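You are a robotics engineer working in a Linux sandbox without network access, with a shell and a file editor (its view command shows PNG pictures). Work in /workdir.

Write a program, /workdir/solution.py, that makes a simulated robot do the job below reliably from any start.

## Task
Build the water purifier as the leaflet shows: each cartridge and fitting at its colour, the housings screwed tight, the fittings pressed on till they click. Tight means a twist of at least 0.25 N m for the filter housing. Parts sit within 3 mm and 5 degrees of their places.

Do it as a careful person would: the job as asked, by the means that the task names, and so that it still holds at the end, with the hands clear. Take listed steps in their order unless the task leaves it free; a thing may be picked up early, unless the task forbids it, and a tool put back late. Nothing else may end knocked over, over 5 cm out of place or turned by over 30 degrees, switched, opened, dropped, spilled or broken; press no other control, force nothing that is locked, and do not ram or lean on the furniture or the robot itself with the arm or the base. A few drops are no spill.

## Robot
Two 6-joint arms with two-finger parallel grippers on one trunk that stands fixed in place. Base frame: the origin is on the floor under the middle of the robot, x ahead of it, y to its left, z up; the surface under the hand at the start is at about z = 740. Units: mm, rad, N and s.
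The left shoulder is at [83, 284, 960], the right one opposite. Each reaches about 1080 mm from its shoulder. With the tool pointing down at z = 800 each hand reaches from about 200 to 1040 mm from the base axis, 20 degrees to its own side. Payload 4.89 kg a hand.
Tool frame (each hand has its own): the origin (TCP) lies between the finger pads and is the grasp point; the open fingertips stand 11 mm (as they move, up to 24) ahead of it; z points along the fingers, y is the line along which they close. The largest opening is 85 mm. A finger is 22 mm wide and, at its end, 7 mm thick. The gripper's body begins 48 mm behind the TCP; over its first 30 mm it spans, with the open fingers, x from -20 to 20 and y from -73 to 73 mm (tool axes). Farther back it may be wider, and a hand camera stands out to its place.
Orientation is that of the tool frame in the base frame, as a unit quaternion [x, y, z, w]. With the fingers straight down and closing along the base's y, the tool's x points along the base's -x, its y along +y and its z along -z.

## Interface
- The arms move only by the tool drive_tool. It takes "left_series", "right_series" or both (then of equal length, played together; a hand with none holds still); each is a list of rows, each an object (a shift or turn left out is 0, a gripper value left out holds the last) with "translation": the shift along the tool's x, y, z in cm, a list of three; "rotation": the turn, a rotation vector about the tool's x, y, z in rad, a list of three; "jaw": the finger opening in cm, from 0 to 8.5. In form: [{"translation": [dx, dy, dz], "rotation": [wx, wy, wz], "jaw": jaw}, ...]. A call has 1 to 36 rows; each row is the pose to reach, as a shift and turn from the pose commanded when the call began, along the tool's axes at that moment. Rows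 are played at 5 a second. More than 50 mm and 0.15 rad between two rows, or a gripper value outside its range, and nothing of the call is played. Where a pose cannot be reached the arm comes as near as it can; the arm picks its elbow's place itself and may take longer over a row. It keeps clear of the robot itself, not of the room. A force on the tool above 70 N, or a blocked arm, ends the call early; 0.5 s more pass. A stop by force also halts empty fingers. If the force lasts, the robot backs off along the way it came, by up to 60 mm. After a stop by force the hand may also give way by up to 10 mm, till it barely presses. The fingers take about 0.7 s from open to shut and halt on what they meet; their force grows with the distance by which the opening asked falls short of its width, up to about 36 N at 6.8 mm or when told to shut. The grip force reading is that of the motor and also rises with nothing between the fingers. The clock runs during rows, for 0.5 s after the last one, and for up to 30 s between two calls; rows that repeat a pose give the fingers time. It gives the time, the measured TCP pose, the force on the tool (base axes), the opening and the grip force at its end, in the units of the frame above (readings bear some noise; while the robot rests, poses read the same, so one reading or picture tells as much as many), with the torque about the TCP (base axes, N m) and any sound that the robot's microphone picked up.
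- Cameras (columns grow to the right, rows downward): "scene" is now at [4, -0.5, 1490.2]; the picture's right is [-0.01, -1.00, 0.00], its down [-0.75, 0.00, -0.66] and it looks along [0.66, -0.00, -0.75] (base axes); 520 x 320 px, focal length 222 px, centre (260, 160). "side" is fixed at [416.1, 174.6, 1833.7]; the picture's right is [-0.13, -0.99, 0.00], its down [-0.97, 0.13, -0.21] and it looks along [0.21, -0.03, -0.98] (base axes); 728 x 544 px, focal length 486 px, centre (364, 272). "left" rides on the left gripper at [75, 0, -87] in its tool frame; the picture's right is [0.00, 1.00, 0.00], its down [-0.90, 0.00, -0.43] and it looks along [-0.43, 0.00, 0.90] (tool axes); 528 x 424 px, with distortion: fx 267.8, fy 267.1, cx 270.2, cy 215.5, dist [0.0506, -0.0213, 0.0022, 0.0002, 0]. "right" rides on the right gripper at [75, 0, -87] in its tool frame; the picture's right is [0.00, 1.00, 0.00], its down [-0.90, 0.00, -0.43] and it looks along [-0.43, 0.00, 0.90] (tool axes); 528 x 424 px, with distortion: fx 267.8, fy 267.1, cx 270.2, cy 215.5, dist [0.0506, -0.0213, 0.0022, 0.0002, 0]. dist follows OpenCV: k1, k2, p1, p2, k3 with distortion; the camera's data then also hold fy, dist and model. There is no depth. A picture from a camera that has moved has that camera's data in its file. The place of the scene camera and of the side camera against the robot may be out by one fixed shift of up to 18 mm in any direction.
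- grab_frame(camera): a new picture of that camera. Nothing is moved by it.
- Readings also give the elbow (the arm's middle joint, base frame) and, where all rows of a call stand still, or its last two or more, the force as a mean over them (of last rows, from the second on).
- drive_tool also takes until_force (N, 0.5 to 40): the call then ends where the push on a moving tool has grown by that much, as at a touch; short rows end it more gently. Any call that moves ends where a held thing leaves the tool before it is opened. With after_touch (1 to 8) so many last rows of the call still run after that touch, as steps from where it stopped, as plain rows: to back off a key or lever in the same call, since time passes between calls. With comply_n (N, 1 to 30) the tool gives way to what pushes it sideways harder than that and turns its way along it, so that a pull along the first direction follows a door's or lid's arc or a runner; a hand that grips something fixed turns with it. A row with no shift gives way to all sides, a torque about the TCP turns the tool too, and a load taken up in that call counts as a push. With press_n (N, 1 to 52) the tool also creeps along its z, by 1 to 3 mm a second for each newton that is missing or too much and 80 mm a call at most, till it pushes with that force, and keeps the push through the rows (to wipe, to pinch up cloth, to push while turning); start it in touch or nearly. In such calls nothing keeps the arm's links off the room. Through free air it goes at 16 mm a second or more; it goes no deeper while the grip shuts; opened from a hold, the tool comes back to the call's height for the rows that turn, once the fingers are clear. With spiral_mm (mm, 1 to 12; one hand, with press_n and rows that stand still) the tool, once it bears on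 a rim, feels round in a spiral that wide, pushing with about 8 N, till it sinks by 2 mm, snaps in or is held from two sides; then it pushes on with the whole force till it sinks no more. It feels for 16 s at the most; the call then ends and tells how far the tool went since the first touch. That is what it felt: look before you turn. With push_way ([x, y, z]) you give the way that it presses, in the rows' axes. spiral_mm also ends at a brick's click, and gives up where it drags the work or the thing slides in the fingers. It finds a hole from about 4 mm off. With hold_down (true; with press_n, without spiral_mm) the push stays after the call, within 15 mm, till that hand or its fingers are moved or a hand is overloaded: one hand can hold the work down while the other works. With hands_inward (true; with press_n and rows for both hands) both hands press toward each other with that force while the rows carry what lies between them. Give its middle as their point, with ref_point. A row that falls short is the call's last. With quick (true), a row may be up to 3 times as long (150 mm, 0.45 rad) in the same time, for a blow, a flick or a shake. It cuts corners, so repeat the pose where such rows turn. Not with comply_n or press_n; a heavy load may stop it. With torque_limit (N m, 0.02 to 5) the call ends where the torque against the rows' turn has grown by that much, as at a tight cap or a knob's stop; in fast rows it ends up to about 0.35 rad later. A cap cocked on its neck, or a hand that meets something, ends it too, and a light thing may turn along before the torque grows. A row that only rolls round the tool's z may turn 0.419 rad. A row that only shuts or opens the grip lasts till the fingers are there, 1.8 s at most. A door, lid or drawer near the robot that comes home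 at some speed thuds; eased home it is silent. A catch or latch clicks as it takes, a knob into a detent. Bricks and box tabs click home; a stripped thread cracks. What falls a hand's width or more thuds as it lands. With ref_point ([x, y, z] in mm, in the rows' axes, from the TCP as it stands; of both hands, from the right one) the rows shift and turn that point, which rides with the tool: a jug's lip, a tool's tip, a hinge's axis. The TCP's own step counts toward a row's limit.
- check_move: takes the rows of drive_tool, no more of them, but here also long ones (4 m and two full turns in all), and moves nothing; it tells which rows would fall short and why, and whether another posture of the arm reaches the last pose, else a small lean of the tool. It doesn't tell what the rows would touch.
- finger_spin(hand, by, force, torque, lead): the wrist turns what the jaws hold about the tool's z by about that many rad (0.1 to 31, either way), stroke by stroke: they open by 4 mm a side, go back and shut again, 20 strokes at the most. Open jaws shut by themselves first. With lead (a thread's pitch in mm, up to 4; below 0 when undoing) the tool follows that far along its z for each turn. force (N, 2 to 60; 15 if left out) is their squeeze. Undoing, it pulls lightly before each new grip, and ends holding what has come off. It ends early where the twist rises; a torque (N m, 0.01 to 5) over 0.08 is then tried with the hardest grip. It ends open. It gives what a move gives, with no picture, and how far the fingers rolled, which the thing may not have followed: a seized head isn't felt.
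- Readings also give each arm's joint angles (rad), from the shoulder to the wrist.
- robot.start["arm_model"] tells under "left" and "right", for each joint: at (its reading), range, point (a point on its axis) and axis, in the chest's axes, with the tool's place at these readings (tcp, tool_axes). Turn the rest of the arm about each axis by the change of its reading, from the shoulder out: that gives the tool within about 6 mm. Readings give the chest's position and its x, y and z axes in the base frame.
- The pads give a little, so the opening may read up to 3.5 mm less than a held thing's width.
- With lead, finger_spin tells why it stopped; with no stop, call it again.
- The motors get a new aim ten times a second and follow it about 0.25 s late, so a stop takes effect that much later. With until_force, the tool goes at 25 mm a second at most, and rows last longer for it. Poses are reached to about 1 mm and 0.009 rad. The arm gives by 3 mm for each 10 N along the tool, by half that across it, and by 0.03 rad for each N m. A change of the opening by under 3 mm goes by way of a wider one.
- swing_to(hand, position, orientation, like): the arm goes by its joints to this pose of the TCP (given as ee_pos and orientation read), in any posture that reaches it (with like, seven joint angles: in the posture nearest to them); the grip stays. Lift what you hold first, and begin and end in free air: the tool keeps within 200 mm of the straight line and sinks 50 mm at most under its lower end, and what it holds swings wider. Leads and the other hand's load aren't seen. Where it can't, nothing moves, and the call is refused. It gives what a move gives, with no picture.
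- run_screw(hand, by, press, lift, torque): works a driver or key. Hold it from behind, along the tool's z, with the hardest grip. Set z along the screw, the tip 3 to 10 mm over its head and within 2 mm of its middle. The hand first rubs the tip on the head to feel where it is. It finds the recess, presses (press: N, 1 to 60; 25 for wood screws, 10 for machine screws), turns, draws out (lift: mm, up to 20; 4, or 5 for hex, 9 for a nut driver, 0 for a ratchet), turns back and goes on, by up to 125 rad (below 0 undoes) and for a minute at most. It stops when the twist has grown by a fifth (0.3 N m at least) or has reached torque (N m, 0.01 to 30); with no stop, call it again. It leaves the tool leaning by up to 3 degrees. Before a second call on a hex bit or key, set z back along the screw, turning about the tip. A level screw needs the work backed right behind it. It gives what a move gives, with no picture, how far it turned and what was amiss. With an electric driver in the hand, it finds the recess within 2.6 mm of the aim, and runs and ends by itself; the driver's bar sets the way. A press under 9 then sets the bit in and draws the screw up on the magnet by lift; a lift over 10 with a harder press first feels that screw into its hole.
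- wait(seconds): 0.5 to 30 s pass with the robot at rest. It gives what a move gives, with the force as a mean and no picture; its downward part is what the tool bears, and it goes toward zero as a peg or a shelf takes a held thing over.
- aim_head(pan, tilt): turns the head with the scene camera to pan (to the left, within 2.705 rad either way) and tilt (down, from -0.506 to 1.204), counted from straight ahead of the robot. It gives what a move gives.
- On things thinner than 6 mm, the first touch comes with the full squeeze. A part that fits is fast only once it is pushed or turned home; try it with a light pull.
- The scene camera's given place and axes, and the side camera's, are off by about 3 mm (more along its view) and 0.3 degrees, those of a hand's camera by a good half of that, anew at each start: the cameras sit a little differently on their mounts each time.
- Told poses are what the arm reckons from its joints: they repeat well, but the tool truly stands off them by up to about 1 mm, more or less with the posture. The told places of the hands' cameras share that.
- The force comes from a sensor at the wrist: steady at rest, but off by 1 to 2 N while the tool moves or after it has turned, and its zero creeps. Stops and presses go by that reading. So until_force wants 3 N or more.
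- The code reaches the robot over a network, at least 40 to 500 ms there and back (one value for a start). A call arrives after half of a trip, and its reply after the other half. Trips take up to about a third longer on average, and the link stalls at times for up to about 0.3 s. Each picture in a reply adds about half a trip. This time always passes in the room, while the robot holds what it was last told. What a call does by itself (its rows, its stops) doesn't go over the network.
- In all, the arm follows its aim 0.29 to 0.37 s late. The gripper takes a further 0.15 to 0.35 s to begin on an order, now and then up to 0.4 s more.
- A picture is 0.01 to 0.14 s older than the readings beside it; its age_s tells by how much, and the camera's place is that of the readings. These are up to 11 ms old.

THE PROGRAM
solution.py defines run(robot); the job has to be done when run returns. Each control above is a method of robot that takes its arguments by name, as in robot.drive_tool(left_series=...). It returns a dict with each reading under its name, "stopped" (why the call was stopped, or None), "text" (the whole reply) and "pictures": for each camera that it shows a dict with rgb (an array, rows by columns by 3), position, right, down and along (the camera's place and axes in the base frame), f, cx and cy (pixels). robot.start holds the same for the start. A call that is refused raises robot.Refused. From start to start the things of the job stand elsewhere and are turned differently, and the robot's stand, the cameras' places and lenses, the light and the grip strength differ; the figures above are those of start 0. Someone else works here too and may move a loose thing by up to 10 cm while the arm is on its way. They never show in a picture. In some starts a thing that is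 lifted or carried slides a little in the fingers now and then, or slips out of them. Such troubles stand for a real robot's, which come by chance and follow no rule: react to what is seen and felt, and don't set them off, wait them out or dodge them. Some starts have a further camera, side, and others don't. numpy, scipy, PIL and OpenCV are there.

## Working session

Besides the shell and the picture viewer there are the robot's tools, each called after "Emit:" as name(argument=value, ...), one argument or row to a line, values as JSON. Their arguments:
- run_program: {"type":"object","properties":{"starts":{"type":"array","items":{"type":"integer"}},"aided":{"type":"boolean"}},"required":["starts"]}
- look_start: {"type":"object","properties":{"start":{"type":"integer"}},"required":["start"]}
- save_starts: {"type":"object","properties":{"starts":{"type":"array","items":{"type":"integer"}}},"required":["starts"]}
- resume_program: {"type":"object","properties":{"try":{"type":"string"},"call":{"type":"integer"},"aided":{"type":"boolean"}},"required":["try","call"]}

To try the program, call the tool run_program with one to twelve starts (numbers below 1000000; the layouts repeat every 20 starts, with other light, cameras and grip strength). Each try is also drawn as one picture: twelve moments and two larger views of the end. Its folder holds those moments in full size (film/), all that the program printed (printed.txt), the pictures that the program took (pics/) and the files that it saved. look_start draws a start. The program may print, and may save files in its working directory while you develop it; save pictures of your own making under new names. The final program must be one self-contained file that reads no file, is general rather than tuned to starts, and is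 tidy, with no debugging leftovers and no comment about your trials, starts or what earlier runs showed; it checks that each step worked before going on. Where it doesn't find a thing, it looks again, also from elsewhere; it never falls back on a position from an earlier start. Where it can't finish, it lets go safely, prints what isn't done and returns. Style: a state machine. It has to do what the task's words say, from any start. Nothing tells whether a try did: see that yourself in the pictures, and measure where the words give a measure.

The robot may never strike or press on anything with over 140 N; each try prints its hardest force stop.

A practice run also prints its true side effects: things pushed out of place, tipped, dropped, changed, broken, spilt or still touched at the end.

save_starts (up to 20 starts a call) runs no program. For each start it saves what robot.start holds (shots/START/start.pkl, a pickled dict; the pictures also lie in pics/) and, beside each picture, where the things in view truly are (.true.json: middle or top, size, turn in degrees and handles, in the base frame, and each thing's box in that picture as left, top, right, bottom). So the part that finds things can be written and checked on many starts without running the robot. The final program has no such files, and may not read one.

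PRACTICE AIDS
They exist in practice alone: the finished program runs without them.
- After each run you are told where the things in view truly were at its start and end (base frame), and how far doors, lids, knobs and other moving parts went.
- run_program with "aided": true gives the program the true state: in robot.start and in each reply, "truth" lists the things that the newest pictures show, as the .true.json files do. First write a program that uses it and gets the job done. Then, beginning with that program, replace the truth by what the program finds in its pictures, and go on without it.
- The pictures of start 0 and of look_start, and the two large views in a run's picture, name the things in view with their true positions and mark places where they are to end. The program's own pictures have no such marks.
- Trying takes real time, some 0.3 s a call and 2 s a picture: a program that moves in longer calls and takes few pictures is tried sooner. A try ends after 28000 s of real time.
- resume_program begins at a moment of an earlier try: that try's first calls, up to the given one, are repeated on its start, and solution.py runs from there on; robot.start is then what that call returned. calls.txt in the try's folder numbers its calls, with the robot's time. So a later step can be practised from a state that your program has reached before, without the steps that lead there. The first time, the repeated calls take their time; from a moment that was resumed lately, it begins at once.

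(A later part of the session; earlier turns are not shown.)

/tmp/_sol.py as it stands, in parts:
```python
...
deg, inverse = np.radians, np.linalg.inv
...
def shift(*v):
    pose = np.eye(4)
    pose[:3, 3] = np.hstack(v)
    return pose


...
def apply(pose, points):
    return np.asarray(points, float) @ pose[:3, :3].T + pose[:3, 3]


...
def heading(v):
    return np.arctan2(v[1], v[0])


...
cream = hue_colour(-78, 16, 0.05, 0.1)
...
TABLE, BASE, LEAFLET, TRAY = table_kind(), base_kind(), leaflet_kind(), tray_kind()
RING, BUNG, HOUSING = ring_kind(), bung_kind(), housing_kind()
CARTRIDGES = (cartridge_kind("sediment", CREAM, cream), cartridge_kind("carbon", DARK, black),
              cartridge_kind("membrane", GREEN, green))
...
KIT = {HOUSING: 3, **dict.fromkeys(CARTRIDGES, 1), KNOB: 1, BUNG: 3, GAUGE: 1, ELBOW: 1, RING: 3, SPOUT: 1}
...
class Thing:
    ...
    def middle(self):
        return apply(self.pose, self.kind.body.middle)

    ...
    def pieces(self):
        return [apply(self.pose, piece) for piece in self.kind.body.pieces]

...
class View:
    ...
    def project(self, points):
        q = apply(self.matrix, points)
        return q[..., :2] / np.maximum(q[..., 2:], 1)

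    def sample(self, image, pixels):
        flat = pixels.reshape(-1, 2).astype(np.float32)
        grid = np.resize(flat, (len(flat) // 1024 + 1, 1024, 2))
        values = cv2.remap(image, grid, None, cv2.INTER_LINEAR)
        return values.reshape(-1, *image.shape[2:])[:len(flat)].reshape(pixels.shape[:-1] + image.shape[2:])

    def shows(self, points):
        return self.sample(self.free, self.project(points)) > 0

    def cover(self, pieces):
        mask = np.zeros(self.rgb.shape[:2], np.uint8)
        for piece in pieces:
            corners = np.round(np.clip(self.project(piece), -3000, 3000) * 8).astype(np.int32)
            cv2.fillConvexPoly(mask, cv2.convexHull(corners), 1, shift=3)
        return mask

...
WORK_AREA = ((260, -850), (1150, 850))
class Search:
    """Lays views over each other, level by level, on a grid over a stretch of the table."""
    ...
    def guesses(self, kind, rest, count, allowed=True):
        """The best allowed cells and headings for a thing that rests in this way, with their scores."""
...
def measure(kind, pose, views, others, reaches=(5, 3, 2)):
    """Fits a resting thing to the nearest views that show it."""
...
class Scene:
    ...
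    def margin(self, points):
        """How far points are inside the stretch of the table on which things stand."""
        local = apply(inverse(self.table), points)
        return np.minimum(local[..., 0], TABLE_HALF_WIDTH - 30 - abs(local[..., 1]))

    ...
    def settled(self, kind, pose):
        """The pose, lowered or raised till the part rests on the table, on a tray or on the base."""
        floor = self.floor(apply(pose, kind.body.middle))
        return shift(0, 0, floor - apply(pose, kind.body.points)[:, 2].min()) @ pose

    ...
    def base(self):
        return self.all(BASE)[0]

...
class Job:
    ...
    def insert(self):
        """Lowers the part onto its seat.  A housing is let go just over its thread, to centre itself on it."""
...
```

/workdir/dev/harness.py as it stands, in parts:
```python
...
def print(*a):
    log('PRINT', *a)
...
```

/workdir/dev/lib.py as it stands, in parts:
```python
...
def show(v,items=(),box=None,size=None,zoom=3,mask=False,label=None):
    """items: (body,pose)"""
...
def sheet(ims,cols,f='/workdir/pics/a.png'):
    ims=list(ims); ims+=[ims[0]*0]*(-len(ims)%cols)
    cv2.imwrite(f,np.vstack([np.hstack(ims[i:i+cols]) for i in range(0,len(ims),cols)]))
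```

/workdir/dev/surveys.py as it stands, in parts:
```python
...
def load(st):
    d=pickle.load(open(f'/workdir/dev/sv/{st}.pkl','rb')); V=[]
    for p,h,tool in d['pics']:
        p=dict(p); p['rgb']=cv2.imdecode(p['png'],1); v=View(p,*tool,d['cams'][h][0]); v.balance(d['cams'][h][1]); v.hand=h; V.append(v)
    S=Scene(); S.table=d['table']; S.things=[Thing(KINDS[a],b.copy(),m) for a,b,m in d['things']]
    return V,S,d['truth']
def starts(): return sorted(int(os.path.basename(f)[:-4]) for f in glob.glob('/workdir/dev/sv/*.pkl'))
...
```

```bash
cd /workdir; cat dev/harness.py dev/slips.py dev/pic.py dev/surveys.py dev/story.py dev/lib.py dev/ed.py dev/lost.py dev/mock.py; cat dev/seg.sh; ls runs
```

```text
# ================= development harness =================
import pickle, time, os, traceback
np.set_printoptions(precision=1, suppress=True, linewidth=200)
_log = open('log.txt', 'w', buffering=1)
_print = print
def log(*a): _log.write(' '.join(map(str, a)) + '\n')
def print(*a):
    log('PRINT', *a)
KINDS = {k.name: k for k in [TABLE, BASE, LEAFLET, TRAY, *KIT]}
def tilt_of(P): return np.degrees(np.arccos(np.clip(P[2, 2], -1, 1)))
def snapshot(j):
    th = j.scene.things
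    return dict(table=j.scene.table, things=[(t.kind.name, t.pose.copy(), t.mounted) for t in th], steps=[(s.place.copy(), th.index(s.thing) if s.thing in th else None, s.turned, s.fast, s.done) for s in j.steps], hand=j.hand.name,
                cams={h.name: (h.mount, h.white) for h in j.hands}, held=j.held, tools={h.name: (h.tool, h.opening) for h in j.hands},
                target=th.index(j.plan.thing) if j.plan and j.plan.thing in th else None, state=getattr(j, '_state', None))
class Rec:
    def __init__(s, robot):
        s.r = robot; s.start = dict(robot.start); s.Refused = robot.Refused; s.n = 0; s.job = None; s.known = []; s.truth = []; s.t = 0
        s.f = open('rec.pkl', 'wb')
        s.rng = np.random.default_rng(int(sum(int(p['rgb'].sum()) for p in s.start.get('pictures', {}).values())))
        s.slips = [int(s.rng.choice(g)) for g in globals().get('SLIPS', ())]; log('SLIPS', s.slips)
    def __getattr__(s, name):
        def call(**k):
            j = s.job; key = j.hand.name + '_series' if j else ''
            if name == 'drive_tool' and getattr(j, '_state', '') == 'carry' and j.steps.index(j.step) in s.slips and len(k[key]) > 3:
                s.slips.remove(j.steps.index(j.step)); cut = s.rng.integers(3, len(k[key]) + 1); rows = k[key] = k[key][:cut]
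                for row in rows[-3:]: row['jaw'] = (j.hand.opening + 10) / 10
                s.r.drive_tool(**k); s.n += 1; o = dict(s.r.drive_tool(**{key: [{'jaw': 0}]})); o['stopped'] = 'INJECTED slip'
            else: o = getattr(s.r, name)(**k)
            s.n += 1; s.t = o.get('t', s.t)
            s.truth = o.get('truth') or []
            rec = dict(n=s.n, name=name, args=k, reply={a: b for a, b in o.items() if a != 'pictures'})
            if name == 'grab_frame':
                rec['snap'] = snapshot(j); p = dict(o['pictures'][k['camera']]); p['png'] = cv2.imencode('.png', p.pop('rgb'))[1]; rec['picture'] = p; log(f'  {s.n} pic {k["camera"]}')
            else:
                h = j.hand.name; opts = {a: b for a, b in k.items() if 'series' not in a and a != 'push_way'}
                rows = k.get(h + '_series') or []
                heard = [l for l in o['text'].split('\n') if not l.startswith(('left', 'right', 'chest', 'head pan', 't:', 'stopped in'))]
                if h + '_ee_pos' in o:
                    log(f"  {s.n} t{s.t:.0f} {h[0]} {name if name != 'drive_tool' else len(rows)}{' jaw%.0f' % (rows[-1]['jaw'] * 10) if rows and 'jaw' in rows[-1] else ''} {opts or ''} p{np.array(o[h+'_ee_pos'])} r{o[h+'_joint angles'][6]:.2f} F{np.array(o[h+'_ft_force'])} Tz{o[h+'_wrist_torque'][2]} w{o[h+'_width']} g{o[h+'_finger_force']:.0f}",
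                        ('STOP ' + o['stopped'].split('): ')[-1].replace('the force on the tool changed by as much as was asked', 'touch').split('; the commanded')[0].replace('it sank and bears again, or is held from two sides', 'sank')[:120]) if o['stopped'] else '', '|'.join(heard).replace(' tool went since the first touch', '')[:200])
            pickle.dump(rec, s.f); s.f.flush()
            return o
        return call
    def true(s, thing):
        c = [t for t in s.truth if t['name'].endswith(thing.kind.name)]
        if not c: return ''
        t = min(c, key=lambda t: np.linalg.norm(t['centre'] - thing.middle))
        return f"ERR{thing.middle - t['centre']} tilt {tilt_of(thing.pose):.0f}/{t['tilt']}" + (f" yaw {np.degrees(heading(thing.pose[:, 0])):.1f}/{t['yaw']}" if thing.kind.keyed or thing.kind is BASE else '')
_fit = fit
def fit(body, pose, views, ways, *a, **k):
    P, q = _fit(body, pose, views, ways, *a, **k)
    st = [f.name for f in traceback.extract_stack(limit=5)]
    if not ({'readings', 'furniture', 'with_heading'} & set(st) or 'measure' in st and 'confirm' in st):
        nm = [n for n, kd in KINDS.items() if kd.body is body]
        rev = any(f.name == 'review' for f in traceback.extract_stack(limit=5))
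        if not rev or q < 0.4:
            log(f"      {'review' if rev else 'fit'} {nm[0] if nm else '?'} v{len(views)} w{len(ways)} d{apply(P, body.middle) - apply(pose, body.middle)} r{np.degrees(rotvec_of(P @ inverse(pose)))} q{q:.2f}")
    return P, q
def run(robot):
    R = Rec(robot)
    if RESUME:
        sn = pickle.load(open(RESUME, 'rb')); R.start.setdefault('arm_model', sn['arm_model']); R.n = sn['n']
        if 'left_ee_pos' not in R.start: R.start.update(robot.wait(seconds=0.5)); R.n += 1
    j = R.job = Job(R); t0 = time.time()
    def wrap_state(name):
        f = getattr(j, name)
        def g():
            p0 = j.plan; j._state = name; c0 = time.process_time()
            if name == 'choose':
                pickle.dump({**snapshot(j), 'n': R.n, 'arm_model': R.start['arm_model']}, open(f'snap{R.n}.pkl', 'wb'))
            log(f"{name.upper()} [{j.step.kind.name if j.step else '-'}] call {R.n}")
            try: out = f()
            except (Trouble, robot.Refused): raise
            except Exception: log(traceback.format_exc()); raise
            p = j.plan
            if name == 'survey':
                for t in j.scene.things: log('    ', t.kind.name, t.middle, R.true(t))
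                for h in j.hands: log('    mount', h.mount[:3, 3] - CAMERA_MOUNT[:3, 3], np.degrees(rotvec_of(inverse(CAMERA_MOUNT) @ h.mount)) * 10)
            elif name == 'choose' and out is State.AIM:
                log(f"    plan {p.hand.name} {p.thing.kind.name} at {p.thing.middle} cost {p.cost:.1f} w{p.hold.width} lean {180 - tilt_of(p.grasp):.0f}/{180 - tilt_of(p.goal @ p.hold.pose):.0f} {'mount' if p.mounts else 'DETOUR'} {p.goal[:3, 3]} cpu {time.process_time() - c0:.1f}")
            elif (p := p or p0) and R.truth:
                if j.held is not None: p.thing.pose = j.hand.tool @ j.held
                log('    =>', R.true(p.thing), '| base', R.true(j.scene.base) if name in ('carry', 'align', 'verify', 'screw') else '')
            return out
        setattr(j, name, g)
    for st in State: wrap_state(st.name.lower())
    if RESUME:
        j.scene.table = sn['table']; j.scene.things = [Thing(KINDS[n], p, m) for n, p, m in sn['things']]
        for s, (pl, i, tu, fa, s.done) in zip(j.steps, sn['steps']): s.place, s.thing, s.turned, s.fast = pl, (None if i is None else j.scene.things[i]), tu, fa
        for h in j.hands: h.mount, h.white = sn['cams'][h.name]
        j.hand = [h for h in j.hands if h.name == sn['hand']][0]
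        j.survey = lambda: State.CHOOSE
    if ONLY:
        sv = j.survey
        def survey():
            out = sv()
            if out is State.CHOOSE:
                for i, s in enumerate(j.steps):
                    if i not in ONLY and not s.done:
                        s.turned, s.fast, s.done = 19, True, True; s.thing = Thing(s.kind, j.scene.base.pose @ s.seat, True)
                        if i < min(ONLY) or s.kind is HOUSING and 12 <= max(ONLY) and min(ONLY) >= 9: j.scene.things.append(s.thing)
            return out
        j.survey = survey; j.inspect = lambda: State.CHOOSE
    experiment(j, R) if 'experiment' in globals() else j.run()
    log(f'END t={R.t} real={time.time() - t0:.0f} left={[s.kind.name for s in j.steps if not s.done]}')
    _print(f'END t={R.t} left={[s.kind.name for s in j.steps if not s.done]}')
SLIPS = ((3,4,5),(0,1,2,6,7,8,6,7,8),(9,10,11),(12,13),(14,15))
import sys; sys.path.insert(0,'/workdir/dev')
from rec import *
from lib import *
KINDS = {k.name: k for k in [TABLE, BASE, LEAFLET, TRAY, *KIT]}
_cache={}
def at(run,n):
    """view, scene, snapshot, truth at picture call n"""
    if run not in _cache: _cache[run]=records(run)
    R=_cache[run]; i=[r['n'] for r in R].index(n); r=R[i]; h=r['args']['camera']; sn=r['snap']
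    p=dict(r['picture']); p['rgb']=cv2.imdecode(p['png'],1)
    v=View(p,*sn['tools'][h],sn['cams'][h][0])
    white=sn['cams'][h][1]
    if white is None: white=[q['snap']['cams'][h][1] for q in R if 'snap' in q and q['snap']['cams'][h][1] is not None][0]
    v.balance(white); v.hand=h
    S=Scene(); S.table=sn['table']; S.things=[Thing(KINDS[a],b.copy(),m) for a,b,m in sn['things']]
    T=[q['reply'].get('truth') for q in R[:i+1] if q['reply'].get('truth') and q['name']!='grab_frame']
    return v,S,sn,(T[-1] if T else None)
def pics(run):
    if run not in _cache: _cache[run]=records(run)
    return [(r['n'],r['snap']['state']) for r in _cache[run] if 'picture' in r]
if __name__=='__main__':
    ims=[]
    for n in map(int,sys.argv[2:]):
        v,S,sn,T=at(sys.argv[1],n); im=show(v,[],zoom=1.5,label=f"{n} {sn['state']}")
        for t in [S.base]+([S.things[sn['target']]] if sn['target'] is not None else []):
            m=match_edges(v,t.kind.body,t.pose,3,S.besides(t))
            for u,w in zip(v.project(apply(t.pose,m.points)),m.weights):
                cv2.circle(im,(int((528-u[0])*12),int((424-u[1])*12)),10,(0,255,0) if w>.5 else (0,0,255),-1,cv2.LINE_AA,3)
        ims.append(im)
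    sheet(ims,2)
"""collects the survey pictures of all runs into dev/sv/START.pkl"""
from pic import *
import pic
os.makedirs('/workdir/dev/sv',exist_ok=True)
def load(st):
    d=pickle.load(open(f'/workdir/dev/sv/{st}.pkl','rb')); V=[]
    for p,h,tool in d['pics']:
        p=dict(p); p['rgb']=cv2.imdecode(p['png'],1); v=View(p,*tool,d['cams'][h][0]); v.balance(d['cams'][h][1]); v.hand=h; V.append(v)
    S=Scene(); S.table=d['table']; S.things=[Thing(KINDS[a],b.copy(),m) for a,b,m in d['things']]
    return V,S,d['truth']
def starts(): return sorted(int(os.path.basename(f)[:-4]) for f in glob.glob('/workdir/dev/sv/*.pkl'))
if __name__=='__main__':
    for p in sorted(glob.glob('/workdir/runs/*/rec.pkl')):
        run=p.split('/')[-2]; st=run.split('start')[1]; f=f'/workdir/dev/sv/{st}.pkl'
        if os.path.exists(f) or run<'017': continue
        R=records(run); P=[r for r in R if 'picture' in r]; sv=[r for r in P if r['snap']['state']=='survey']
        if not sv: continue
        sn=pickle.load(open(min(glob.glob(f'/workdir/runs/{run}/snap*.pkl'),key=lambda f:int(f.split('snap')[1][:-4])),'rb'))
        pickle.dump(dict(pics=[(r['picture'],r['args']['camera'],r['snap']['tools'][r['args']['camera']]) for r in sv[-8:]],cams=sn['cams'],table=sn['table'],things=sn['things'],truth=max((r['reply'].get('truth') or [] for r in R[:12]),key=len)),open(f,'wb'))
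    print(starts())
import re,sys,glob
for a in sys.argv[1:]:
  for f in sorted(glob.glob(f'/workdir/runs/{a}*/log.txt')):
    print('==',f.split('/')[-2]); cur=[]; name=''
    def flush(ok):
        s=' '.join(cur)
        if re.search('!|FIND|SEARCH|DETOUR|CENTRE',s): print('  ',name,first,s[:900],ok)
        cur.clear()
    for l in open(f):
        m=re.match(r'([A-Z_]+) \[(.*?)\] call (\d+)',l)
        if m:
            if not cur: first=m[3]; cur.append(':')
            name=m[2]
            if m[1] in('FIND','SEARCH','CENTRE','INSPECT'): cur.append(m[1]+m[3])
        elif l.startswith('PRINT done'): flush('OK')
        elif l.startswith('PRINT') and 'not done' not in l: cur.append('!'+re.sub(r'stopped in row.*?: |; the comm.*|the ','',l[6:].strip())[:50]+'!')
        elif 'plan ' in l: m=re.search(r'plan (\w).*cost ([\d.]+) .*lean (\S+) (\w+)',l); cur.append(f'{m[1]}{float(m[2]):.0f}({m[3]}){"DETOUR"*(m[4]!="mount")}')
        elif 'Traceback' in l: cur.append('!CRASH')
    flush('FAILED')
import glob,pickle,sys,os,time
_src=''.join(open(f).read() for f in sorted(glob.glob('/workdir/src/[0-9]*.py')))
open('/tmp/_sol.py','w').write(_src)
exec(compile(_src,'/tmp/_sol.py','exec'))
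np.set_printoptions(precision=2,suppress=True,linewidth=170)
def toolpose(l,h):
    T=np.eye(4); T[:3,:3]=Rotation.from_quat(l[h+'_orientation']).as_matrix(); T[:3,3]=l[h+'_ee_pos']; return T
def loadv(f,h,mount=CAMERA_MOUNT,white=None):
    p=pickle.load(open(f,'rb')); T=toolpose(p['last'],h)
    if white is None: white=np.array([104,108,104.]) if h=='left' else np.array([116,118,116.])
    v=View(p,T,p['last'][h+'_width'],mount); v.balance(white); return v
def show(v,items=(),box=None,size=None,zoom=3,mask=False,label=None):
    """items: (body,pose)"""
    im=np.clip(v.rgb[:,:,::-1]*135,0,255).astype(np.uint8)
    if mask: im[v.free==0,2]=140
    if box is None and items and size:
        uv=np.vstack([v.project(apply(p,b.points)) for b,p in items]); c=(uv.min(0)+uv.max(0))/2; s=(uv.max(0)-uv.min(0)).max()/2*1.15+6
        box=(c[0]-s,c[1]-s,c[0]+s,c[1]+s)
    if box is None: box=(0,0,im.shape[1],im.shape[0])
    if size: zoom=size/(box[2]-box[0])
    W,H=(size,size) if size else (int((box[2]-box[0])*zoom),int((box[3]-box[1])*zoom))
    M=np.array([[-zoom,0,box[2]*zoom],[0,-zoom,box[3]*zoom]],float)
    im=cv2.warpAffine(im,M,(W,H),flags=cv2.INTER_CUBIC)
    for b,p in items:
        rows=b.edges(apply(inverse(p),v.eye))
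        for u in v.project(apply(p,rows[:,:3])):
            q=np.clip(M@[*u,1],-5000,5000); cv2.circle(im,(int(q[0]*8),int(q[1]*8)),8,(0,255,255),-1,cv2.LINE_AA,3)
    if label: cv2.putText(im,label,(3,14),0,.5,(255,0,255),1,cv2.LINE_AA)
    return im
def sheet(ims,cols,f='/workdir/pics/a.png'):
    ims=list(ims); ims+=[ims[0]*0]*(-len(ims)%cols)
    cv2.imwrite(f,np.vstack([np.hstack(ims[i:i+cols]) for i in range(0,len(ims),cols)]))
def sub(f,a,b,c=1):
    import glob
    f=glob.glob(f'/workdir/src/{f}*.py')[0] if '/' not in f else f
    s=open(f).read(); assert a in s,(f,a); open(f,'w').write(s.replace(a,b,c))
"""lost.py RUN KINDNAME N...: crops round the true places of unmounted things of that kind"""
from pic import *
def crops(run,name,ns,size=260,pick=None):
    ims=[]
    for n in ns:
        v,S,sn,T=at(run,n); T=[r for r in _cache[run] if r['n']==n][0]['reply'].get('truth') or T
        c=[t for t in T if t['name']==name]
        if pick is not None: c=[dict(centre=pick,tilt='')]
        for t in c[:1]:
            p=np.array(t['centre'],float)
            if not v.shows(p[None])[0]: continue
            uv=v.project(p); s=268*(KINDS[name].body.extent+18)/np.linalg.norm(v.eye-p)
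            ims.append(show(v,[],box=(uv[0]-s,uv[1]-s,uv[0]+s,uv[1]+s),size=size,label=f"{run[-2:]} {n} {t['tilt']}"))
    return ims
from pic import _cache
from lib import *
import traceback
KINDS={k.name:k for k in [TABLE,BASE,LEAFLET,TRAY,*KIT]}
class Mock:
    class Refused(Exception): pass
    def __init__(s,st):
        s.start=pickle.load(open(f'/workdir/shots/{st%20}/start.pkl','rb')); s.T={h:toolpose(s.start,h) for h in HOMES}; s.w=dict(left=85,right=85); s.t=0; s.n=0; s.notes=[]; s.tz=0; s.by={}
    def reply(s,stopped=None,heard=None):
        o=dict(stopped=stopped,heard=heard,t=s.t)
        for h,T in s.T.items():
            o[h+'_ee_pos']=T[:3,3]; o[h+'_orientation']=Rotation.from_matrix(T[:3,:3]).as_quat(); o[h+'_width']=s.w[h]; o[h+'_wrist_torque']=[0,0,s.tz]; o[h+'_ft_force']=[0,0,0]
        return o
    def tick(s,d): s.t+=d; s.by[s.j._state]=s.by.get(s.j._state,0)+d
    def wait(s,**k): return s.reply()
    def drive_tool(s,**k):
        j=s.j; s.n+=1; s.tick(.9); stopped=heard=None
        for h in HOMES:
            rows=k.get(h+'_series'); hand=[x for x in j.hands if x.name==h][0]
            if not rows: continue
            assert len(rows)<=36
            P=[np.eye(4)]+[placed(turn(r.get('rotation',[0,0,0])),10*np.array(r.get('translation',[0,0,0]))) for r in rows]
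            for a,b in zip(P,P[1:]):
                rv=rotvec_of(inverse(a)@b)
                if apart(a,b)>50 or np.linalg.norm(rv)>(0.419 if np.linalg.norm(rv[:2])<1e-3 else .15): raise s.Refused(f'row too long {apart(a,b):.0f} {rv}')
            T0=s.T[h]; bad=np.isinf(hand.arm.strain(T0@np.array(P[1:])))
            if bad.any():
                T=T0@P[1+bad.argmax()]; pivot,link,normal=hand.arm.wrist(T[:3,3],T[:3,2])
                s.notes.append(f'[{j._state} {h[0]} unreach {bad.sum()}/{len(bad)} span {np.linalg.norm(np.cross(pivot-100*link-hand.arm.root,normal)):.0f} r{hand.arm.roll(T):.2f}]')
            for i,(p,r) in enumerate(zip(P[1:],rows)):
                if h=='left' or 'left_series' not in k: s.tick(max(.2,apart(P[i],p)/25 if 'until_force' in k else 0))
                s.T[h]=T0@p
                if 'jaw' in r:
                    s.w[h]=r['jaw']*10 or j.plan.hold.width; s.tick(.7); s.tz=0
                if 'until_force' in k and j._state in('insert','set_down') and s.T[h][2,3]<j.target[2,3]:
                    s.T[h][2,3]=j.target[2,3]; stopped='touch'; heard='snap'*(j.step.kind in FITTINGS); break
                if 'torque_limit' in k and j.step.turned+r['rotation'][2]>19.1: stopped='torque'; break
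                if j._state=='tighten' and 'rotation' in r and s.w[h]<60: s.tz+=.15
        return s.reply(stopped,heard)
class FV:
    def __init__(s,t): s.tool=t
    def taken_from(s,t): return s
def mk(st):
    R=Mock(st); j=R.j=Job(R); L=pickle.load(open(f'/workdir/dev/scene{st}.pkl','rb')); S=j.scene
    def survey():
        j.tour(); S.table=L[0][1]; S.things=[Thing(KINDS[n],p) for n,p in L[1:]]; return State.CHOOSE
    j.survey=survey
    S.confirm=S.confirm_base=lambda *a:True; S.review=lambda *a:None
    def cs(t,seat,v): t.pose=seat; return True
    S.confirm_seat=cs
    for h in j.hands: h.look=lambda h=h:(R.tick(1.2),FV(h.tool))[1]
    return R,j
import lib; lib.refit=lambda body,pose,*a:(pose,1); lib.with_heading=lambda k,p,v:p
lean=lambda T:np.degrees(np.arccos(np.clip(-T[2,2],-1,1)))
_print=print
def one(st):
    global print
    R,j=mk(st); t0=time.time(); o=R.notes
    lib.print=lambda m:o.append('!!'+m) if not m.startswith('done') else None
    def wrap_state(name):
        f=getattr(j,name)
        def g():
            j._state=name; c=time.process_time(); out=f(); R.tick(time.process_time()-c); p=j.plan
            if name=='choose' and out is State.AIM:
                a,b=lean(p.grasp),lean(p.goal@p.hold.pose)
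                o.append(f"{p.thing.kind.name.split()[-1][:2]}{p.hand.name[0].upper()}{p.cost:.0f}"+(f"({a:.0f},{b:.0f})" if a+b>1 else '')+('' if p.mounts else f'>{p.goal[:2,3].round()}'))
            if name=='regrip': o.append('s'+p.hand.name[0].upper()+f'{-p.cost:.0f}')
            if name=='search': raise SystemError('search')
            return out
        setattr(j,name,g)
    for s_ in State: wrap_state(s_.name.lower())
    try: j.run()
    except Exception: o.append(traceback.format_exc()[-200:])
    _print(st,f'cpu{time.time()-t0:.0f} t{R.t:.0f} n{R.n}',' '.join(o),{k:round(v) for k,v in R.by.items()} if len(sys.argv)==2 else '',flush=True)
if __name__=='__main__':
    from multiprocessing import Pool
    cv2.setNumThreads(1)
    Pool(2).map(one,[int(a) for a in sys.argv[1:]] or range(21,41),1)
#!/bin/bash
# seg.sh RUN FROM TO : log between calls
awk -v a=$2 -v b=$3 '/^[A-Z_]+ \[/{n=$NF} n>=a && n<=b' /workdir/runs/$1/log.txt | grep -v "fit ? \| pic " | sed "s|{'until_force': \([0-9]*\)}|uf\1|; s|{'press_n': 10, 'spiral_mm': 4}|SPIRAL|; s/ | base.*//" | cut -c1-170
002_start0
003_start0
004_start0
005_start0
006_start0
007_start0
008_start21
008_start22
008_start23
008_start24
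008_start25
008_start26
008_start27
008_start28
008_start29
008_start30
009_start31
009_start32
009_start33
009_start34
009_start35
009_start36
009_start37
009_start38
009_start39
009_start40
010_start40
011_start0
011_start21
011_start22
011_start25
012_start25
013_start25
014_start0
014_start21
014_start23
014_start25
015_start22
015_start26
015_start27
015_start34
016_start34
017_start22
017_start27
017_start34
017_start39
018_start21
018_start26
018_start27
018_start28
018_start31
018_start33
018_start34
018_start38
019_start43
019_start44
019_start45
019_start47
019_start49
019_start50
019_start51
019_start52
019_start55
019_start56
019_start57
019_start60
020_start61
020_start62
020_start63
020_start64
020_start65
020_start66
020_start68
020_start69
```

```bash
cd /workdir/dev; export OMP_NUM_THREADS=1; cat > /tmp/a.py <<'E'
import sys; sys.path.insert(0,'/workdir/dev')
from surveys import *
V,S,T=load(62)
print([(t.kind.name,t.middle.round()) for t in S.things])
k=CARTRIDGES[0]
print([t for t in T if 'sediment' in t['name']])
S.things=[t for t in S.things if t.kind not in KIT or t.kind is HOUSING]
se=Search(V,*WORK_AREA,3,[t for t in S.things if t.kind is not TRAY])
on=S.margin(se.points)>0
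for sc,p in se.guesses(k,shift(0,0,742),8,on):
    P,q=measure(k,S.settled(k,p),V,S.things); print(round(float(sc),2),p[:3,3],P[:3,3],round(q,2))
P=shift(818,-533,744)
sheet([show(v,[(k.body,P)],size=300,mask=True) for v in V if v.shows(P[None,:3,3])[0]],4)
E
python /tmp/a.py
```

```text
[('base', array([ 762., -161.,  769.])), ('leaflet', array([1039., -174.,  871.])), ('tray', array([ 732., -458.,  747.])), ('tray', array([731., 138., 747.])), ('filter housing', array([808., 149., 802.])), ('filter housing', array([794.,  39., 802.])), ('filter housing', array([774., 311., 798.])), ('carbon cartridge', array([ 765., -373.,  789.])), ('membrane cartridge', array([1007., -434.,  785.])), ('tap knob', array([ 561., -361.,  754.])), ('top bung', array([ 665., -218.,  750.])), ('top bung', array([587., 315., 750.])), ('top bung', array([898., -23., 750.])), ('pressure gauge', array([ 581., -136.,  755.])), ('inlet elbow', array([ 644., -421.,  760.])), ('sealing ring', array([632.,  49., 754.])), ('sealing ring', array([632., 229., 754.])), ('sealing ring', array([632., 139., 754.])), ('spout', array([ 721., -490.,  808.]))]
[{'name': 'sediment cartridge', 'centre': [818.0, -533.0, 789.0], 'size': [40.0, 38.0, 90.0], 'yaw': 89.0, 'tilt': 0, 'foot_top_z': [744.0, 834.0]}]
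0.24 [ 818. -511.  742.] [ 814.25 -507.7   744.  ] 0.07
0.21 [ 581. -139.  742.] [ 576.63 -135.34  740.  ] 0.15
0.19 [941. 791. 742.] [941. 791. 740.] 0.0
0.18 [1010.  815.  742.] [1010.  815.  740.] 0.0
0.18 [968. 806. 742.] [968. 806. 740.] 0.0
0.17 [977. 776. 742.] [977. 776. 740.] 0.0
0.13 [926. 749. 742.] [926. 749. 740.] 0.0
0.13 [578. 716. 742.] [578. 716. 740.] 0.0
```

View /workdir/pics/a.png

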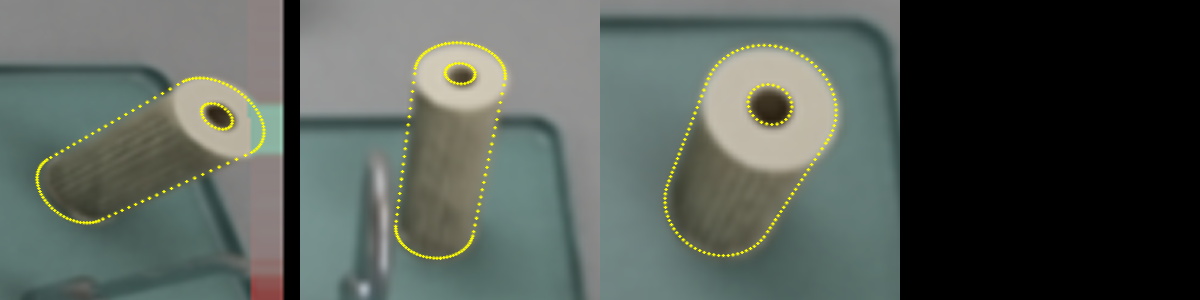

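```bash
cd /workdir/dev; export OMP_NUM_THREADS=1; python surveys.py; cat > /tmp/a.py <<'E'
import sys; sys.path.insert(0,'/workdir/dev')
from surveys import *
for st in starts():
    V,S,T=load(st); out=[]
    for k in CARTRIDGES[0],CARTRIDGES[2]:
        t=[t for t in T if t['name']==k.name]
        if not t: continue
        c=np.array(t[0]['centre']); P=shift(c-(0,0,45))
        H=[];Sa=[]
        for v in V:
            m=cv2.erode(v.cover(Thing(k,P).pieces()),np.ones((5,5),np.uint8))&v.free
            H+=list(v.hue[m>0]); Sa+=list(v.saturation[m>0])
        se=Search(V,c[:2]-90,c[:2]+90,3)
        sc,p=next(se.guesses(k,shift(0,0,742),1))
        H=np.array(H); H[H>90]-=360
        out.append(f"{k.name[:3]} tray{int(c[2]>787)} hue{np.percentile(H,[10,50,90]).round()} sat{np.percentile(Sa,[10,50,90])} sc{sc:.2f} d{np.linalg.norm(p[:2,3]-c[:2]):.0f}")
    print(st,*out)
E
python /tmp/a.py
```

```text
[21, 22, 26, 27, 28, 31, 33, 34, 38, 39, 43, 44, 45, 47, 49, 50, 51, 52, 55, 56, 57, 60, 61, 62, 63, 64, 65, 66, 68, 69]
21 sed tray0 hue[-80. -71.  -8.] sat[0.05 0.16 0.19] sc0.54 d9 mem tray1 hue[-151. -149. -148.] sat[0.4  0.65 0.74] sc0.81 d3
22 sed tray1 hue[-84. -75. -69.] sat[0.12 0.17 0.2 ] sc0.80 d0 mem tray0 hue[-150. -149. -148.] sat[0.57 0.69 0.75] sc0.75 d6
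26 sed tray0 hue[-77. -73. -66.] sat[0.13 0.14 0.18] sc0.81 d0 mem tray0 hue[-154. -152. -148.] sat[0.55 0.73 0.78] sc0.81 d0
27 sed tray1 hue[-84. -76. -64.] sat[0.11 0.16 0.2 ] sc0.82 d3 mem tray1 hue[-150. -148. -144.] sat[0.5  0.61 0.73] sc0.79 d0
28 sed tray0 hue[-79. -74. -65.] sat[0.12 0.14 0.17] sc0.78 d4 mem tray0 hue[-153. -152. -149.] sat[0.59 0.74 0.79] sc0.83 d0
31 sed tray0 hue[-77. -71. -69.] sat[0.11 0.18 0.2 ] sc0.83 d4 mem tray0 hue[-150. -148. -145.] sat[0.52 0.67 0.75] sc0.83 d3
33 sed tray0 hue[-84. -76. -70.] sat[0.14 0.17 0.21] sc0.76 d4 mem tray1 hue[-152. -149. -147.] sat[0.59 0.68 0.77] sc0.82 d3
34 sed tray0 hue[-150.  -74.  -68.] sat[0.01 0.14 0.19] sc0.64 d3 mem tray1 hue[-150. -148. -140.] sat[0.43 0.63 0.73] sc0.81 d0
38 sed tray1 hue[-84. -74. -70.] sat[0.14 0.19 0.22] sc0.80 d3 mem tray1 hue[-149. -148. -147.] sat[0.58 0.7  0.76] sc0.84 d3
39 sed tray0 hue[-76. -73. -64.] sat[0.09 0.18 0.19] sc0.78 d7 mem tray1 hue[-150. -149. -148.] sat[0.32 0.69 0.77] sc0.77 d3
43 sed tray0 hue[-79. -74. -67.] sat[0.11 0.13 0.18] sc0.83 d0 mem tray1 hue[-156. -150. -147.] sat[0.57 0.72 0.8 ] sc0.85 d3
44 sed tray1 hue[-92. -75. -69.] sat[0.12 0.18 0.21] sc0.77 d0 mem tray0 hue[-150. -148. -145.] sat[0.43 0.66 0.73] sc0.81 d0
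45 sed tray1 hue[-87. -80. -73.] sat[0.07 0.16 0.2 ] sc0.68 d3 mem tray1 hue[-150. -148. -146.] sat[0.54 0.67 0.75] sc0.79 d3
47 sed tray1 hue[-86. -77. -68.] sat[0.12 0.18 0.22] sc0.82 d0 mem tray1 hue[-149. -148. -142.] sat[0.47 0.64 0.75] sc0.79 d0
49 sed tray0 hue[-77. -72. -66.] sat[0.13 0.18 0.21] sc0.81 d0 mem tray1 hue[-152. -149. -147.] sat[0.44 0.67 0.79] sc0.83 d3
50 sed tray0 hue[-79. -76. -72.] sat[0.11 0.18 0.2 ] sc0.80 d6 mem tray1 hue[-151. -149. -147.] sat[0.55 0.68 0.75] sc0.84 d3
51 sed tray0 hue[-78. -72. -70.] sat[0.13 0.17 0.21] sc0.82 d3 mem tray0 hue[-151. -148. -146.] sat[0.56 0.71 0.85] sc0.83 d0
52 sed tray1 hue[-95. -74. -52.] sat[0.03 0.18 0.21] sc0.58 d4 mem tray1 hue[-150. -148. -145.] sat[0.36 0.64 0.69] sc0.82 d0
55 sed tray0 hue[-79. -73. -66.] sat[0.1  0.16 0.19] sc0.82 d3 mem tray1 hue[-151. -149. -146.] sat[0.47 0.6  0.73] sc0.83 d4
56 sed tray0 hue[-81. -74. -63.] sat[0.09 0.15 0.19] sc0.80 d0 mem tray1 hue[-152. -148. -145.] sat[0.53 0.67 0.75] sc0.81 d3
57 sed tray1 hue[-91. -80. -65.] sat[0.1  0.19 0.22] sc0.73 d3 mem tray1 hue[-150. -148. -147.] sat[0.54 0.68 0.79] sc0.87 d4
60 sed tray1 hue[-95. -78. -70.] sat[0.07 0.13 0.19] sc0.57 d3 mem tray1 hue[-151. -149. -144.] sat[0.36 0.68 0.74] sc0.85 d3
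61 sed tray0 hue[-82. -75. -70.] sat[0.11 0.13 0.19] sc0.87 d0 mem tray1 hue[-154. -151. -146.] sat[0.5  0.7  0.76] sc0.81 d0
62 sed tray1 hue[-94. -82. -66.] sat[0.09 0.18 0.2 ] sc0.69 d4 mem tray0 hue[-150. -149. -148.] sat[0.55 0.67 0.72] sc0.77 d4
63 sed tray0 hue[-77. -74. -69.] sat[0.09 0.18 0.2 ] sc0.81 d3 mem tray1 hue[-150. -148. -147.] sat[0.49 0.67 0.75] sc0.85 d3
64 sed tray1 hue[-92. -74. -69.] sat[0.12 0.18 0.2 ] sc0.77 d0 mem tray0 hue[-150. -148. -146.] sat[0.45 0.66 0.72] sc0.81 d0
65 sed tray1 hue[-94. -75. -66.] sat[0.11 0.17 0.2 ] sc0.74 d3 mem tray1 hue[-151. -149. -147.] sat[0.54 0.68 0.74] sc0.80 d0
66 sed tray0 hue[-81. -76. -67.] sat[0.13 0.15 0.18] sc0.79 d4 mem tray0 hue[-154. -153. -147.] sat[0.56 0.73 0.79] sc0.82 d0
68 sed tray0 hue[-74. -71. -68.] sat[0.14 0.18 0.19] sc0.77 d4 mem tray0 hue[-150. -149. -148.] sat[0.58 0.71 0.74] sc0.83 d0
69 sed tray0 hue[-76. -72. -69.] sat[0.13 0.19 0.2 ] sc0.83 d3 mem tray1 hue[-152. -149. -147.] sat[0.47 0.64 0.74] sc0.82 d3
```

```bash
cd /workdir/dev; export OMP_NUM_THREADS=1; cat > /tmp/a.py <<'E'
import sys; sys.path.insert(0,'/workdir/dev')
from surveys import *
V,S,T=load(62)
k=CARTRIDGES[0]
S.things=[t for t in S.things if t.kind not in KIT or t.kind is HOUSING]
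se=Search(V,*WORK_AREA,3,[t for t in S.things if t.kind is not TRAY])
ims=[]
P=shift(818,-533,744)
for v,o in zip(V,se.open):
    v.free=(o>0).astype(np.uint8); ims.append(show(v,[(k.body,P)],zoom=0.8,mask=True))
    print(v.hand,v.eye,v.sample(o,v.project(apply(P,k.spots[0][1]))).mean(), v.sample(cream(v).astype(np.float32),v.project(apply(P,k.spots[0][1]))).mean())
sheet(ims,4)
E
python /tmp/a.py
```

```text
left [ 375.1   380.17 1185.99] 0.0 0.0
right [ 645.08 -158.83 1188.84] 1.0 0.9276877
left [ 665.    380.61 1186.59] 0.0 0.0
right [ 375.72 -150.14 1188.34] 0.0 0.18072666
left [ 644.92  141.21 1185.84] 0.0 0.0
right [ 374.88 -449.19 1189.54] 1.0 0.9030962
left [ 374.97  108.94 1186.94] 0.0 0.0
right [ 665.5  -448.   1188.69] 1.0 0.89114237
```

View /workdir/pics/a.png

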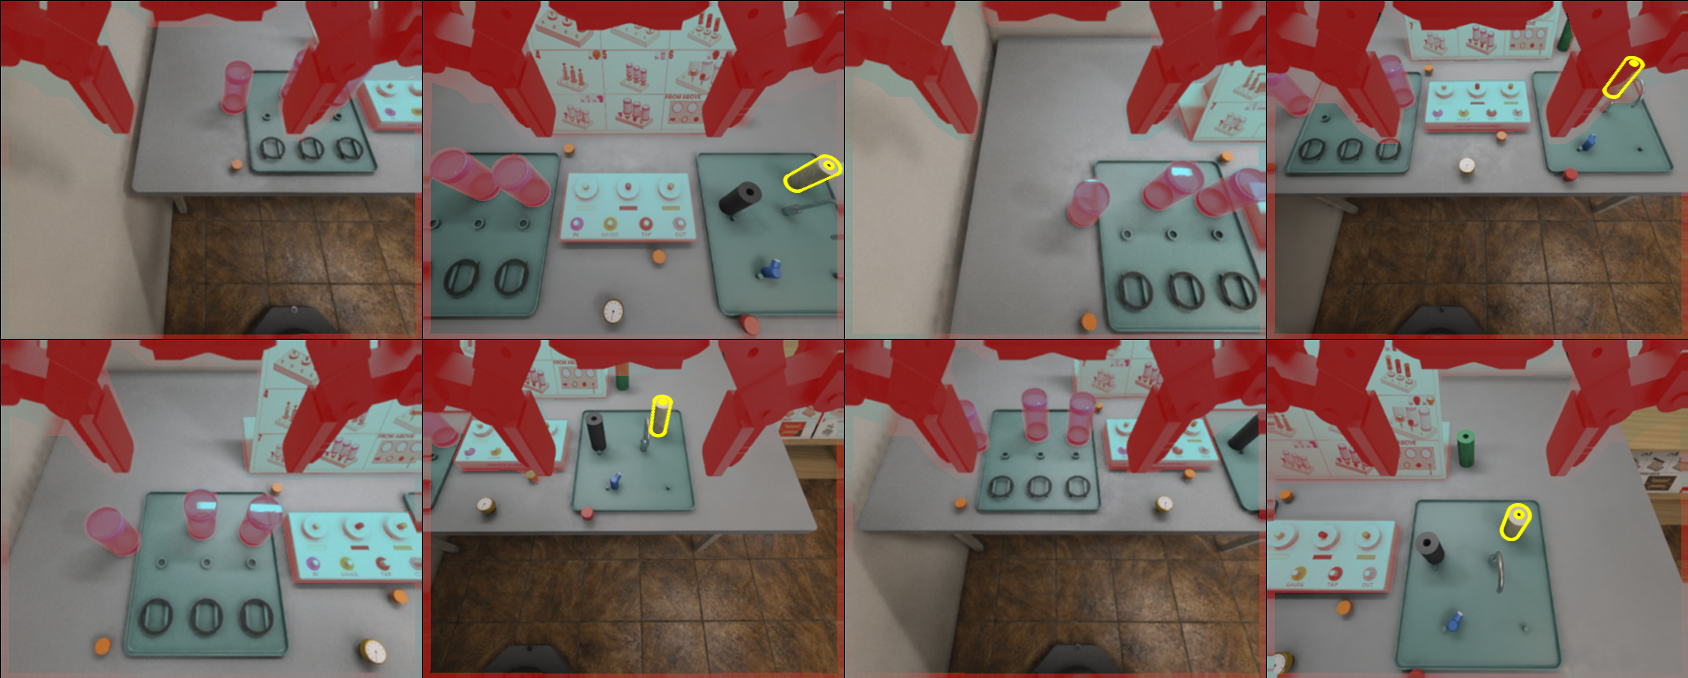

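```bash
cd /workdir/dev; export OMP_NUM_THREADS=1; cat > /tmp/a.py <<'E'
import sys; sys.path.insert(0,'/workdir/dev')
from surveys import *
for st in starts():
    V,S,T=load(st)
    se=Search(V,*WORK_AREA,5)
    o=[]
    for sc,p in se.guesses(TABLE,shift(0,0,740),2):
        P,q=measure(TABLE,p,V,(),(8,4,2)); o.append(f"sc{sc:.2f} {p[:2,3]} -> {P[:2,3].round()} {np.degrees(heading(P[:,0])):.1f} q{q:.2f} |")
    B=inverse(S.table)@S.base.pose
    print(st,st%20,*o,'base',B[:2,3].round(), 'ys',np.ptp([apply(inverse(S.table),t['centre'])[1] for t in T]).round(), np.round([f([apply(inverse(S.table),t['centre'])[1] for t in T]) for f in (min,max)]))
E
python /tmp/a.py
```

```text
21 1 sc0.83 [420.  35.] -> [427.  32.] -0.2 q0.78 | sc0.16 [415. 830.] -> [430. 832.] -0.3 q0.32 | base [207.   8.] ys 1029.0 [-493.  536.]
22 2 sc0.51 [525. -70.] -> [519. -70.] 0.0 q0.75 | sc0.18 [520. 730.] -> [532. 736.] -1.3 q0.21 | base [243. -32.] ys 847.0 [-404.  443.]
26 6 sc0.83 [ 525. -115.] -> [ 524. -118.] -0.6 q0.64 | sc0.19 [530. 680.] -> [530. 665.] -1.0 q0.19 | base [192. -13.] ys 1021.0 [-526.  494.]
27 7 sc0.81 [ 370. -115.] -> [ 377. -122.] 0.0 q0.91 | sc0.20 [365. 680.] -> [378. 679.] -0.1 q0.32 | base [210.   7.] ys 981.0 [-487.  493.]
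28 8 sc0.52 [525. -75.] -> [524. -70.] -0.6 q0.45 | sc0.18 [520. 720.] -> [534. 718.] -1.2 q0.20 | base [217. -48.] ys 1000.0 [-534.  466.]
31 11 sc0.82 [375.  30.] -> [378.  33.] -0.1 q0.89 | sc0.18 [370. 825.] -> [379. 820.] -0.1 q0.38 | base [222.  14.] ys 875.0 [-392.  482.]
33 13 sc0.79 [ 335. -115.] -> [ 328. -120.] 0.1 q0.93 | sc0.21 [340. 680.] -> [326. 670.] 0.2 q0.37 | base [236. -49.] ys 997.0 [-480.  517.]
34 14 sc0.80 [335.  25.] -> [329.  31.] 0.0 q0.90 | sc0.17 [315. 820.] -> [327. 832.] 0.1 q0.34 | base [222.  15.] ys 872.0 [-442.  430.]
38 18 sc0.79 [375. -20.] -> [378. -20.] -0.0 q0.96 | sc0.18 [390. 775.] -> [379. 765.] -0.2 q0.37 | base [216.  28.] ys 954.0 [-429.  525.]
39 19 sc0.81 [525. -70.] -> [525. -67.] -0.7 q0.58 | sc0.24 [525. 735.] -> [528. 733.] 0.0 q0.39 | base [309.   7.] ys 910.0 [-509.  401.]
43 3 sc0.82 [ 465. -120.] -> [ 471. -119.] -0.0 q0.92 | sc0.20 [460. 675.] -> [471. 685.] 0.0 q0.32 | base [264.  13.] ys 790.0 [-368.  422.]
44 4 sc0.78 [330.  40.] -> [327.  31.] -0.1 q0.90 | sc0.16 [345. 835.] -> [329. 828.] -0.1 q0.33 | base [212.  34.] ys 975.0 [-484.  491.]
45 5 sc0.80 [375. -15.] -> [378. -21.] 0.0 q0.93 | sc0.19 [395. 805.] -> [376. 796.] 0.1 q0.35 | base [188. -24.] ys 795.0 [-394.  401.]
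47 7 sc0.81 [ 370. -115.] -> [ 376. -120.] -0.1 q0.91 | sc0.20 [375. 680.] -> [376. 676.] 0.0 q0.33 | base [209.  11.] ys 981.0 [-485.  496.]
49 9 sc0.79 [470. -20.] -> [472. -19.] -0.1 q0.85 | sc0.19 [475. 775.] -> [482. 772.] -0.9 q0.28 | base [157.  14.] ys 1017.0 [-481.  536.]
50 10 sc0.51 [420. -90.] -> [425. -90.] 0.0 q0.69 | sc0.17 [430. 715.] -> [426. 694.] -0.1 q0.56 | base [205. -53.] ys 950.0 [-514.  436.]
51 11 sc0.83 [375.  25.] -> [378.  31.] -0.1 q0.87 | sc0.18 [395. 820.] -> [379. 811.] -0.1 q0.36 | base [223.  19.] ys 875.0 [-387.  488.]
52 12 sc0.82 [520. -65.] -> [525. -69.] -0.6 q0.62 | sc0.26 [525. 760.] -> [528. 759.] -0.1 q0.38 | base [263.   3.] ys 858.0 [-396.  462.]
55 15 sc0.80 [330. -75.] -> [328. -71.] 0.1 q0.83 | sc0.22 [335. 720.] -> [327. 713.] 0.1 q0.32 | base [191.   5.] ys 1015.0 [-479.  536.]
56 16 sc0.81 [335. -15.] -> [328. -19.] -0.1 q0.82 | sc0.19 [320. 780.] -> [328. 780.] 0.1 q0.33 | base [180.   7.] ys 1006.0 [-491.  515.]
57 17 sc0.51 [375. -90.] -> [377. -89.] -0.1 q0.72 | sc0.19 [380. 705.] -> [378. 701.] -0.0 q0.55 | base [258. -74.] ys 839.0 [-479.  360.]
60 0 sc0.82 [465.  25.] -> [471.  31.] -0.0 q0.84 | sc0.17 [470. 830.] -> [482. 835.] -0.9 q0.26 | base [196.  14.] ys 771.0 [-370.  401.]
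61 1 sc0.82 [425.  35.] -> [425.  30.] -0.2 q0.82 | sc0.15 [420. 830.] -> [429. 827.] -0.5 q0.32 | base [207.   8.] ys 1029.0 [-494.  536.]
62 2 sc0.53 [520. 155.] -> [527. 151.] 0.0 q0.61 | sc0.27 [ 515. -645.] -> [ 519. -645.] -0.0 q0.89 | base [ 235. -317.] ys 849.0 [-689.  160.]
63 3 sc0.83 [ 465. -120.] -> [ 471. -120.] 0.0 q0.84 | sc0.23 [475. 680.] -> [480. 679.] -1.0 q0.26 | base [263.  10.] ys 789.0 [-370.  420.]
64 4 sc0.78 [335.  40.] -> [328.  31.] 0.0 q0.92 | sc0.15 [330. 835.] -> [329. 832.] -0.1 q0.30 | base [215.  37.] ys 975.0 [-482.  493.]
65 5 sc0.79 [375. -20.] -> [378. -21.] -0.0 q0.92 | sc0.20 [395. 810.] -> [377. 797.] 0.0 q0.35 | base [188. -22.] ys 793.0 [-391.  402.]
66 6 sc0.82 [ 520. -115.] -> [ 519. -121.] 0.1 q0.77 | sc0.17 [525. 680.] -> [516. 661.] 0.2 q0.24 | base [198.  -6.] ys 1021.0 [-521.  500.]
68 8 sc0.52 [515.  50.] -> [518.  53.] 0.1 q0.70 | sc0.23 [ 520. -745.] -> [ 520. -751.] 0.1 q0.86 | base [ 216. -232.] ys 1000.0 [-719.  281.]
69 9 sc0.80 [480. -15.] -> [478. -19.] -0.2 q0.85 | sc0.19 [470. 795.] -> [479. 787.] -0.1 q0.36 | base [151.  20.] ys 1016.0 [-473.  542.]
```

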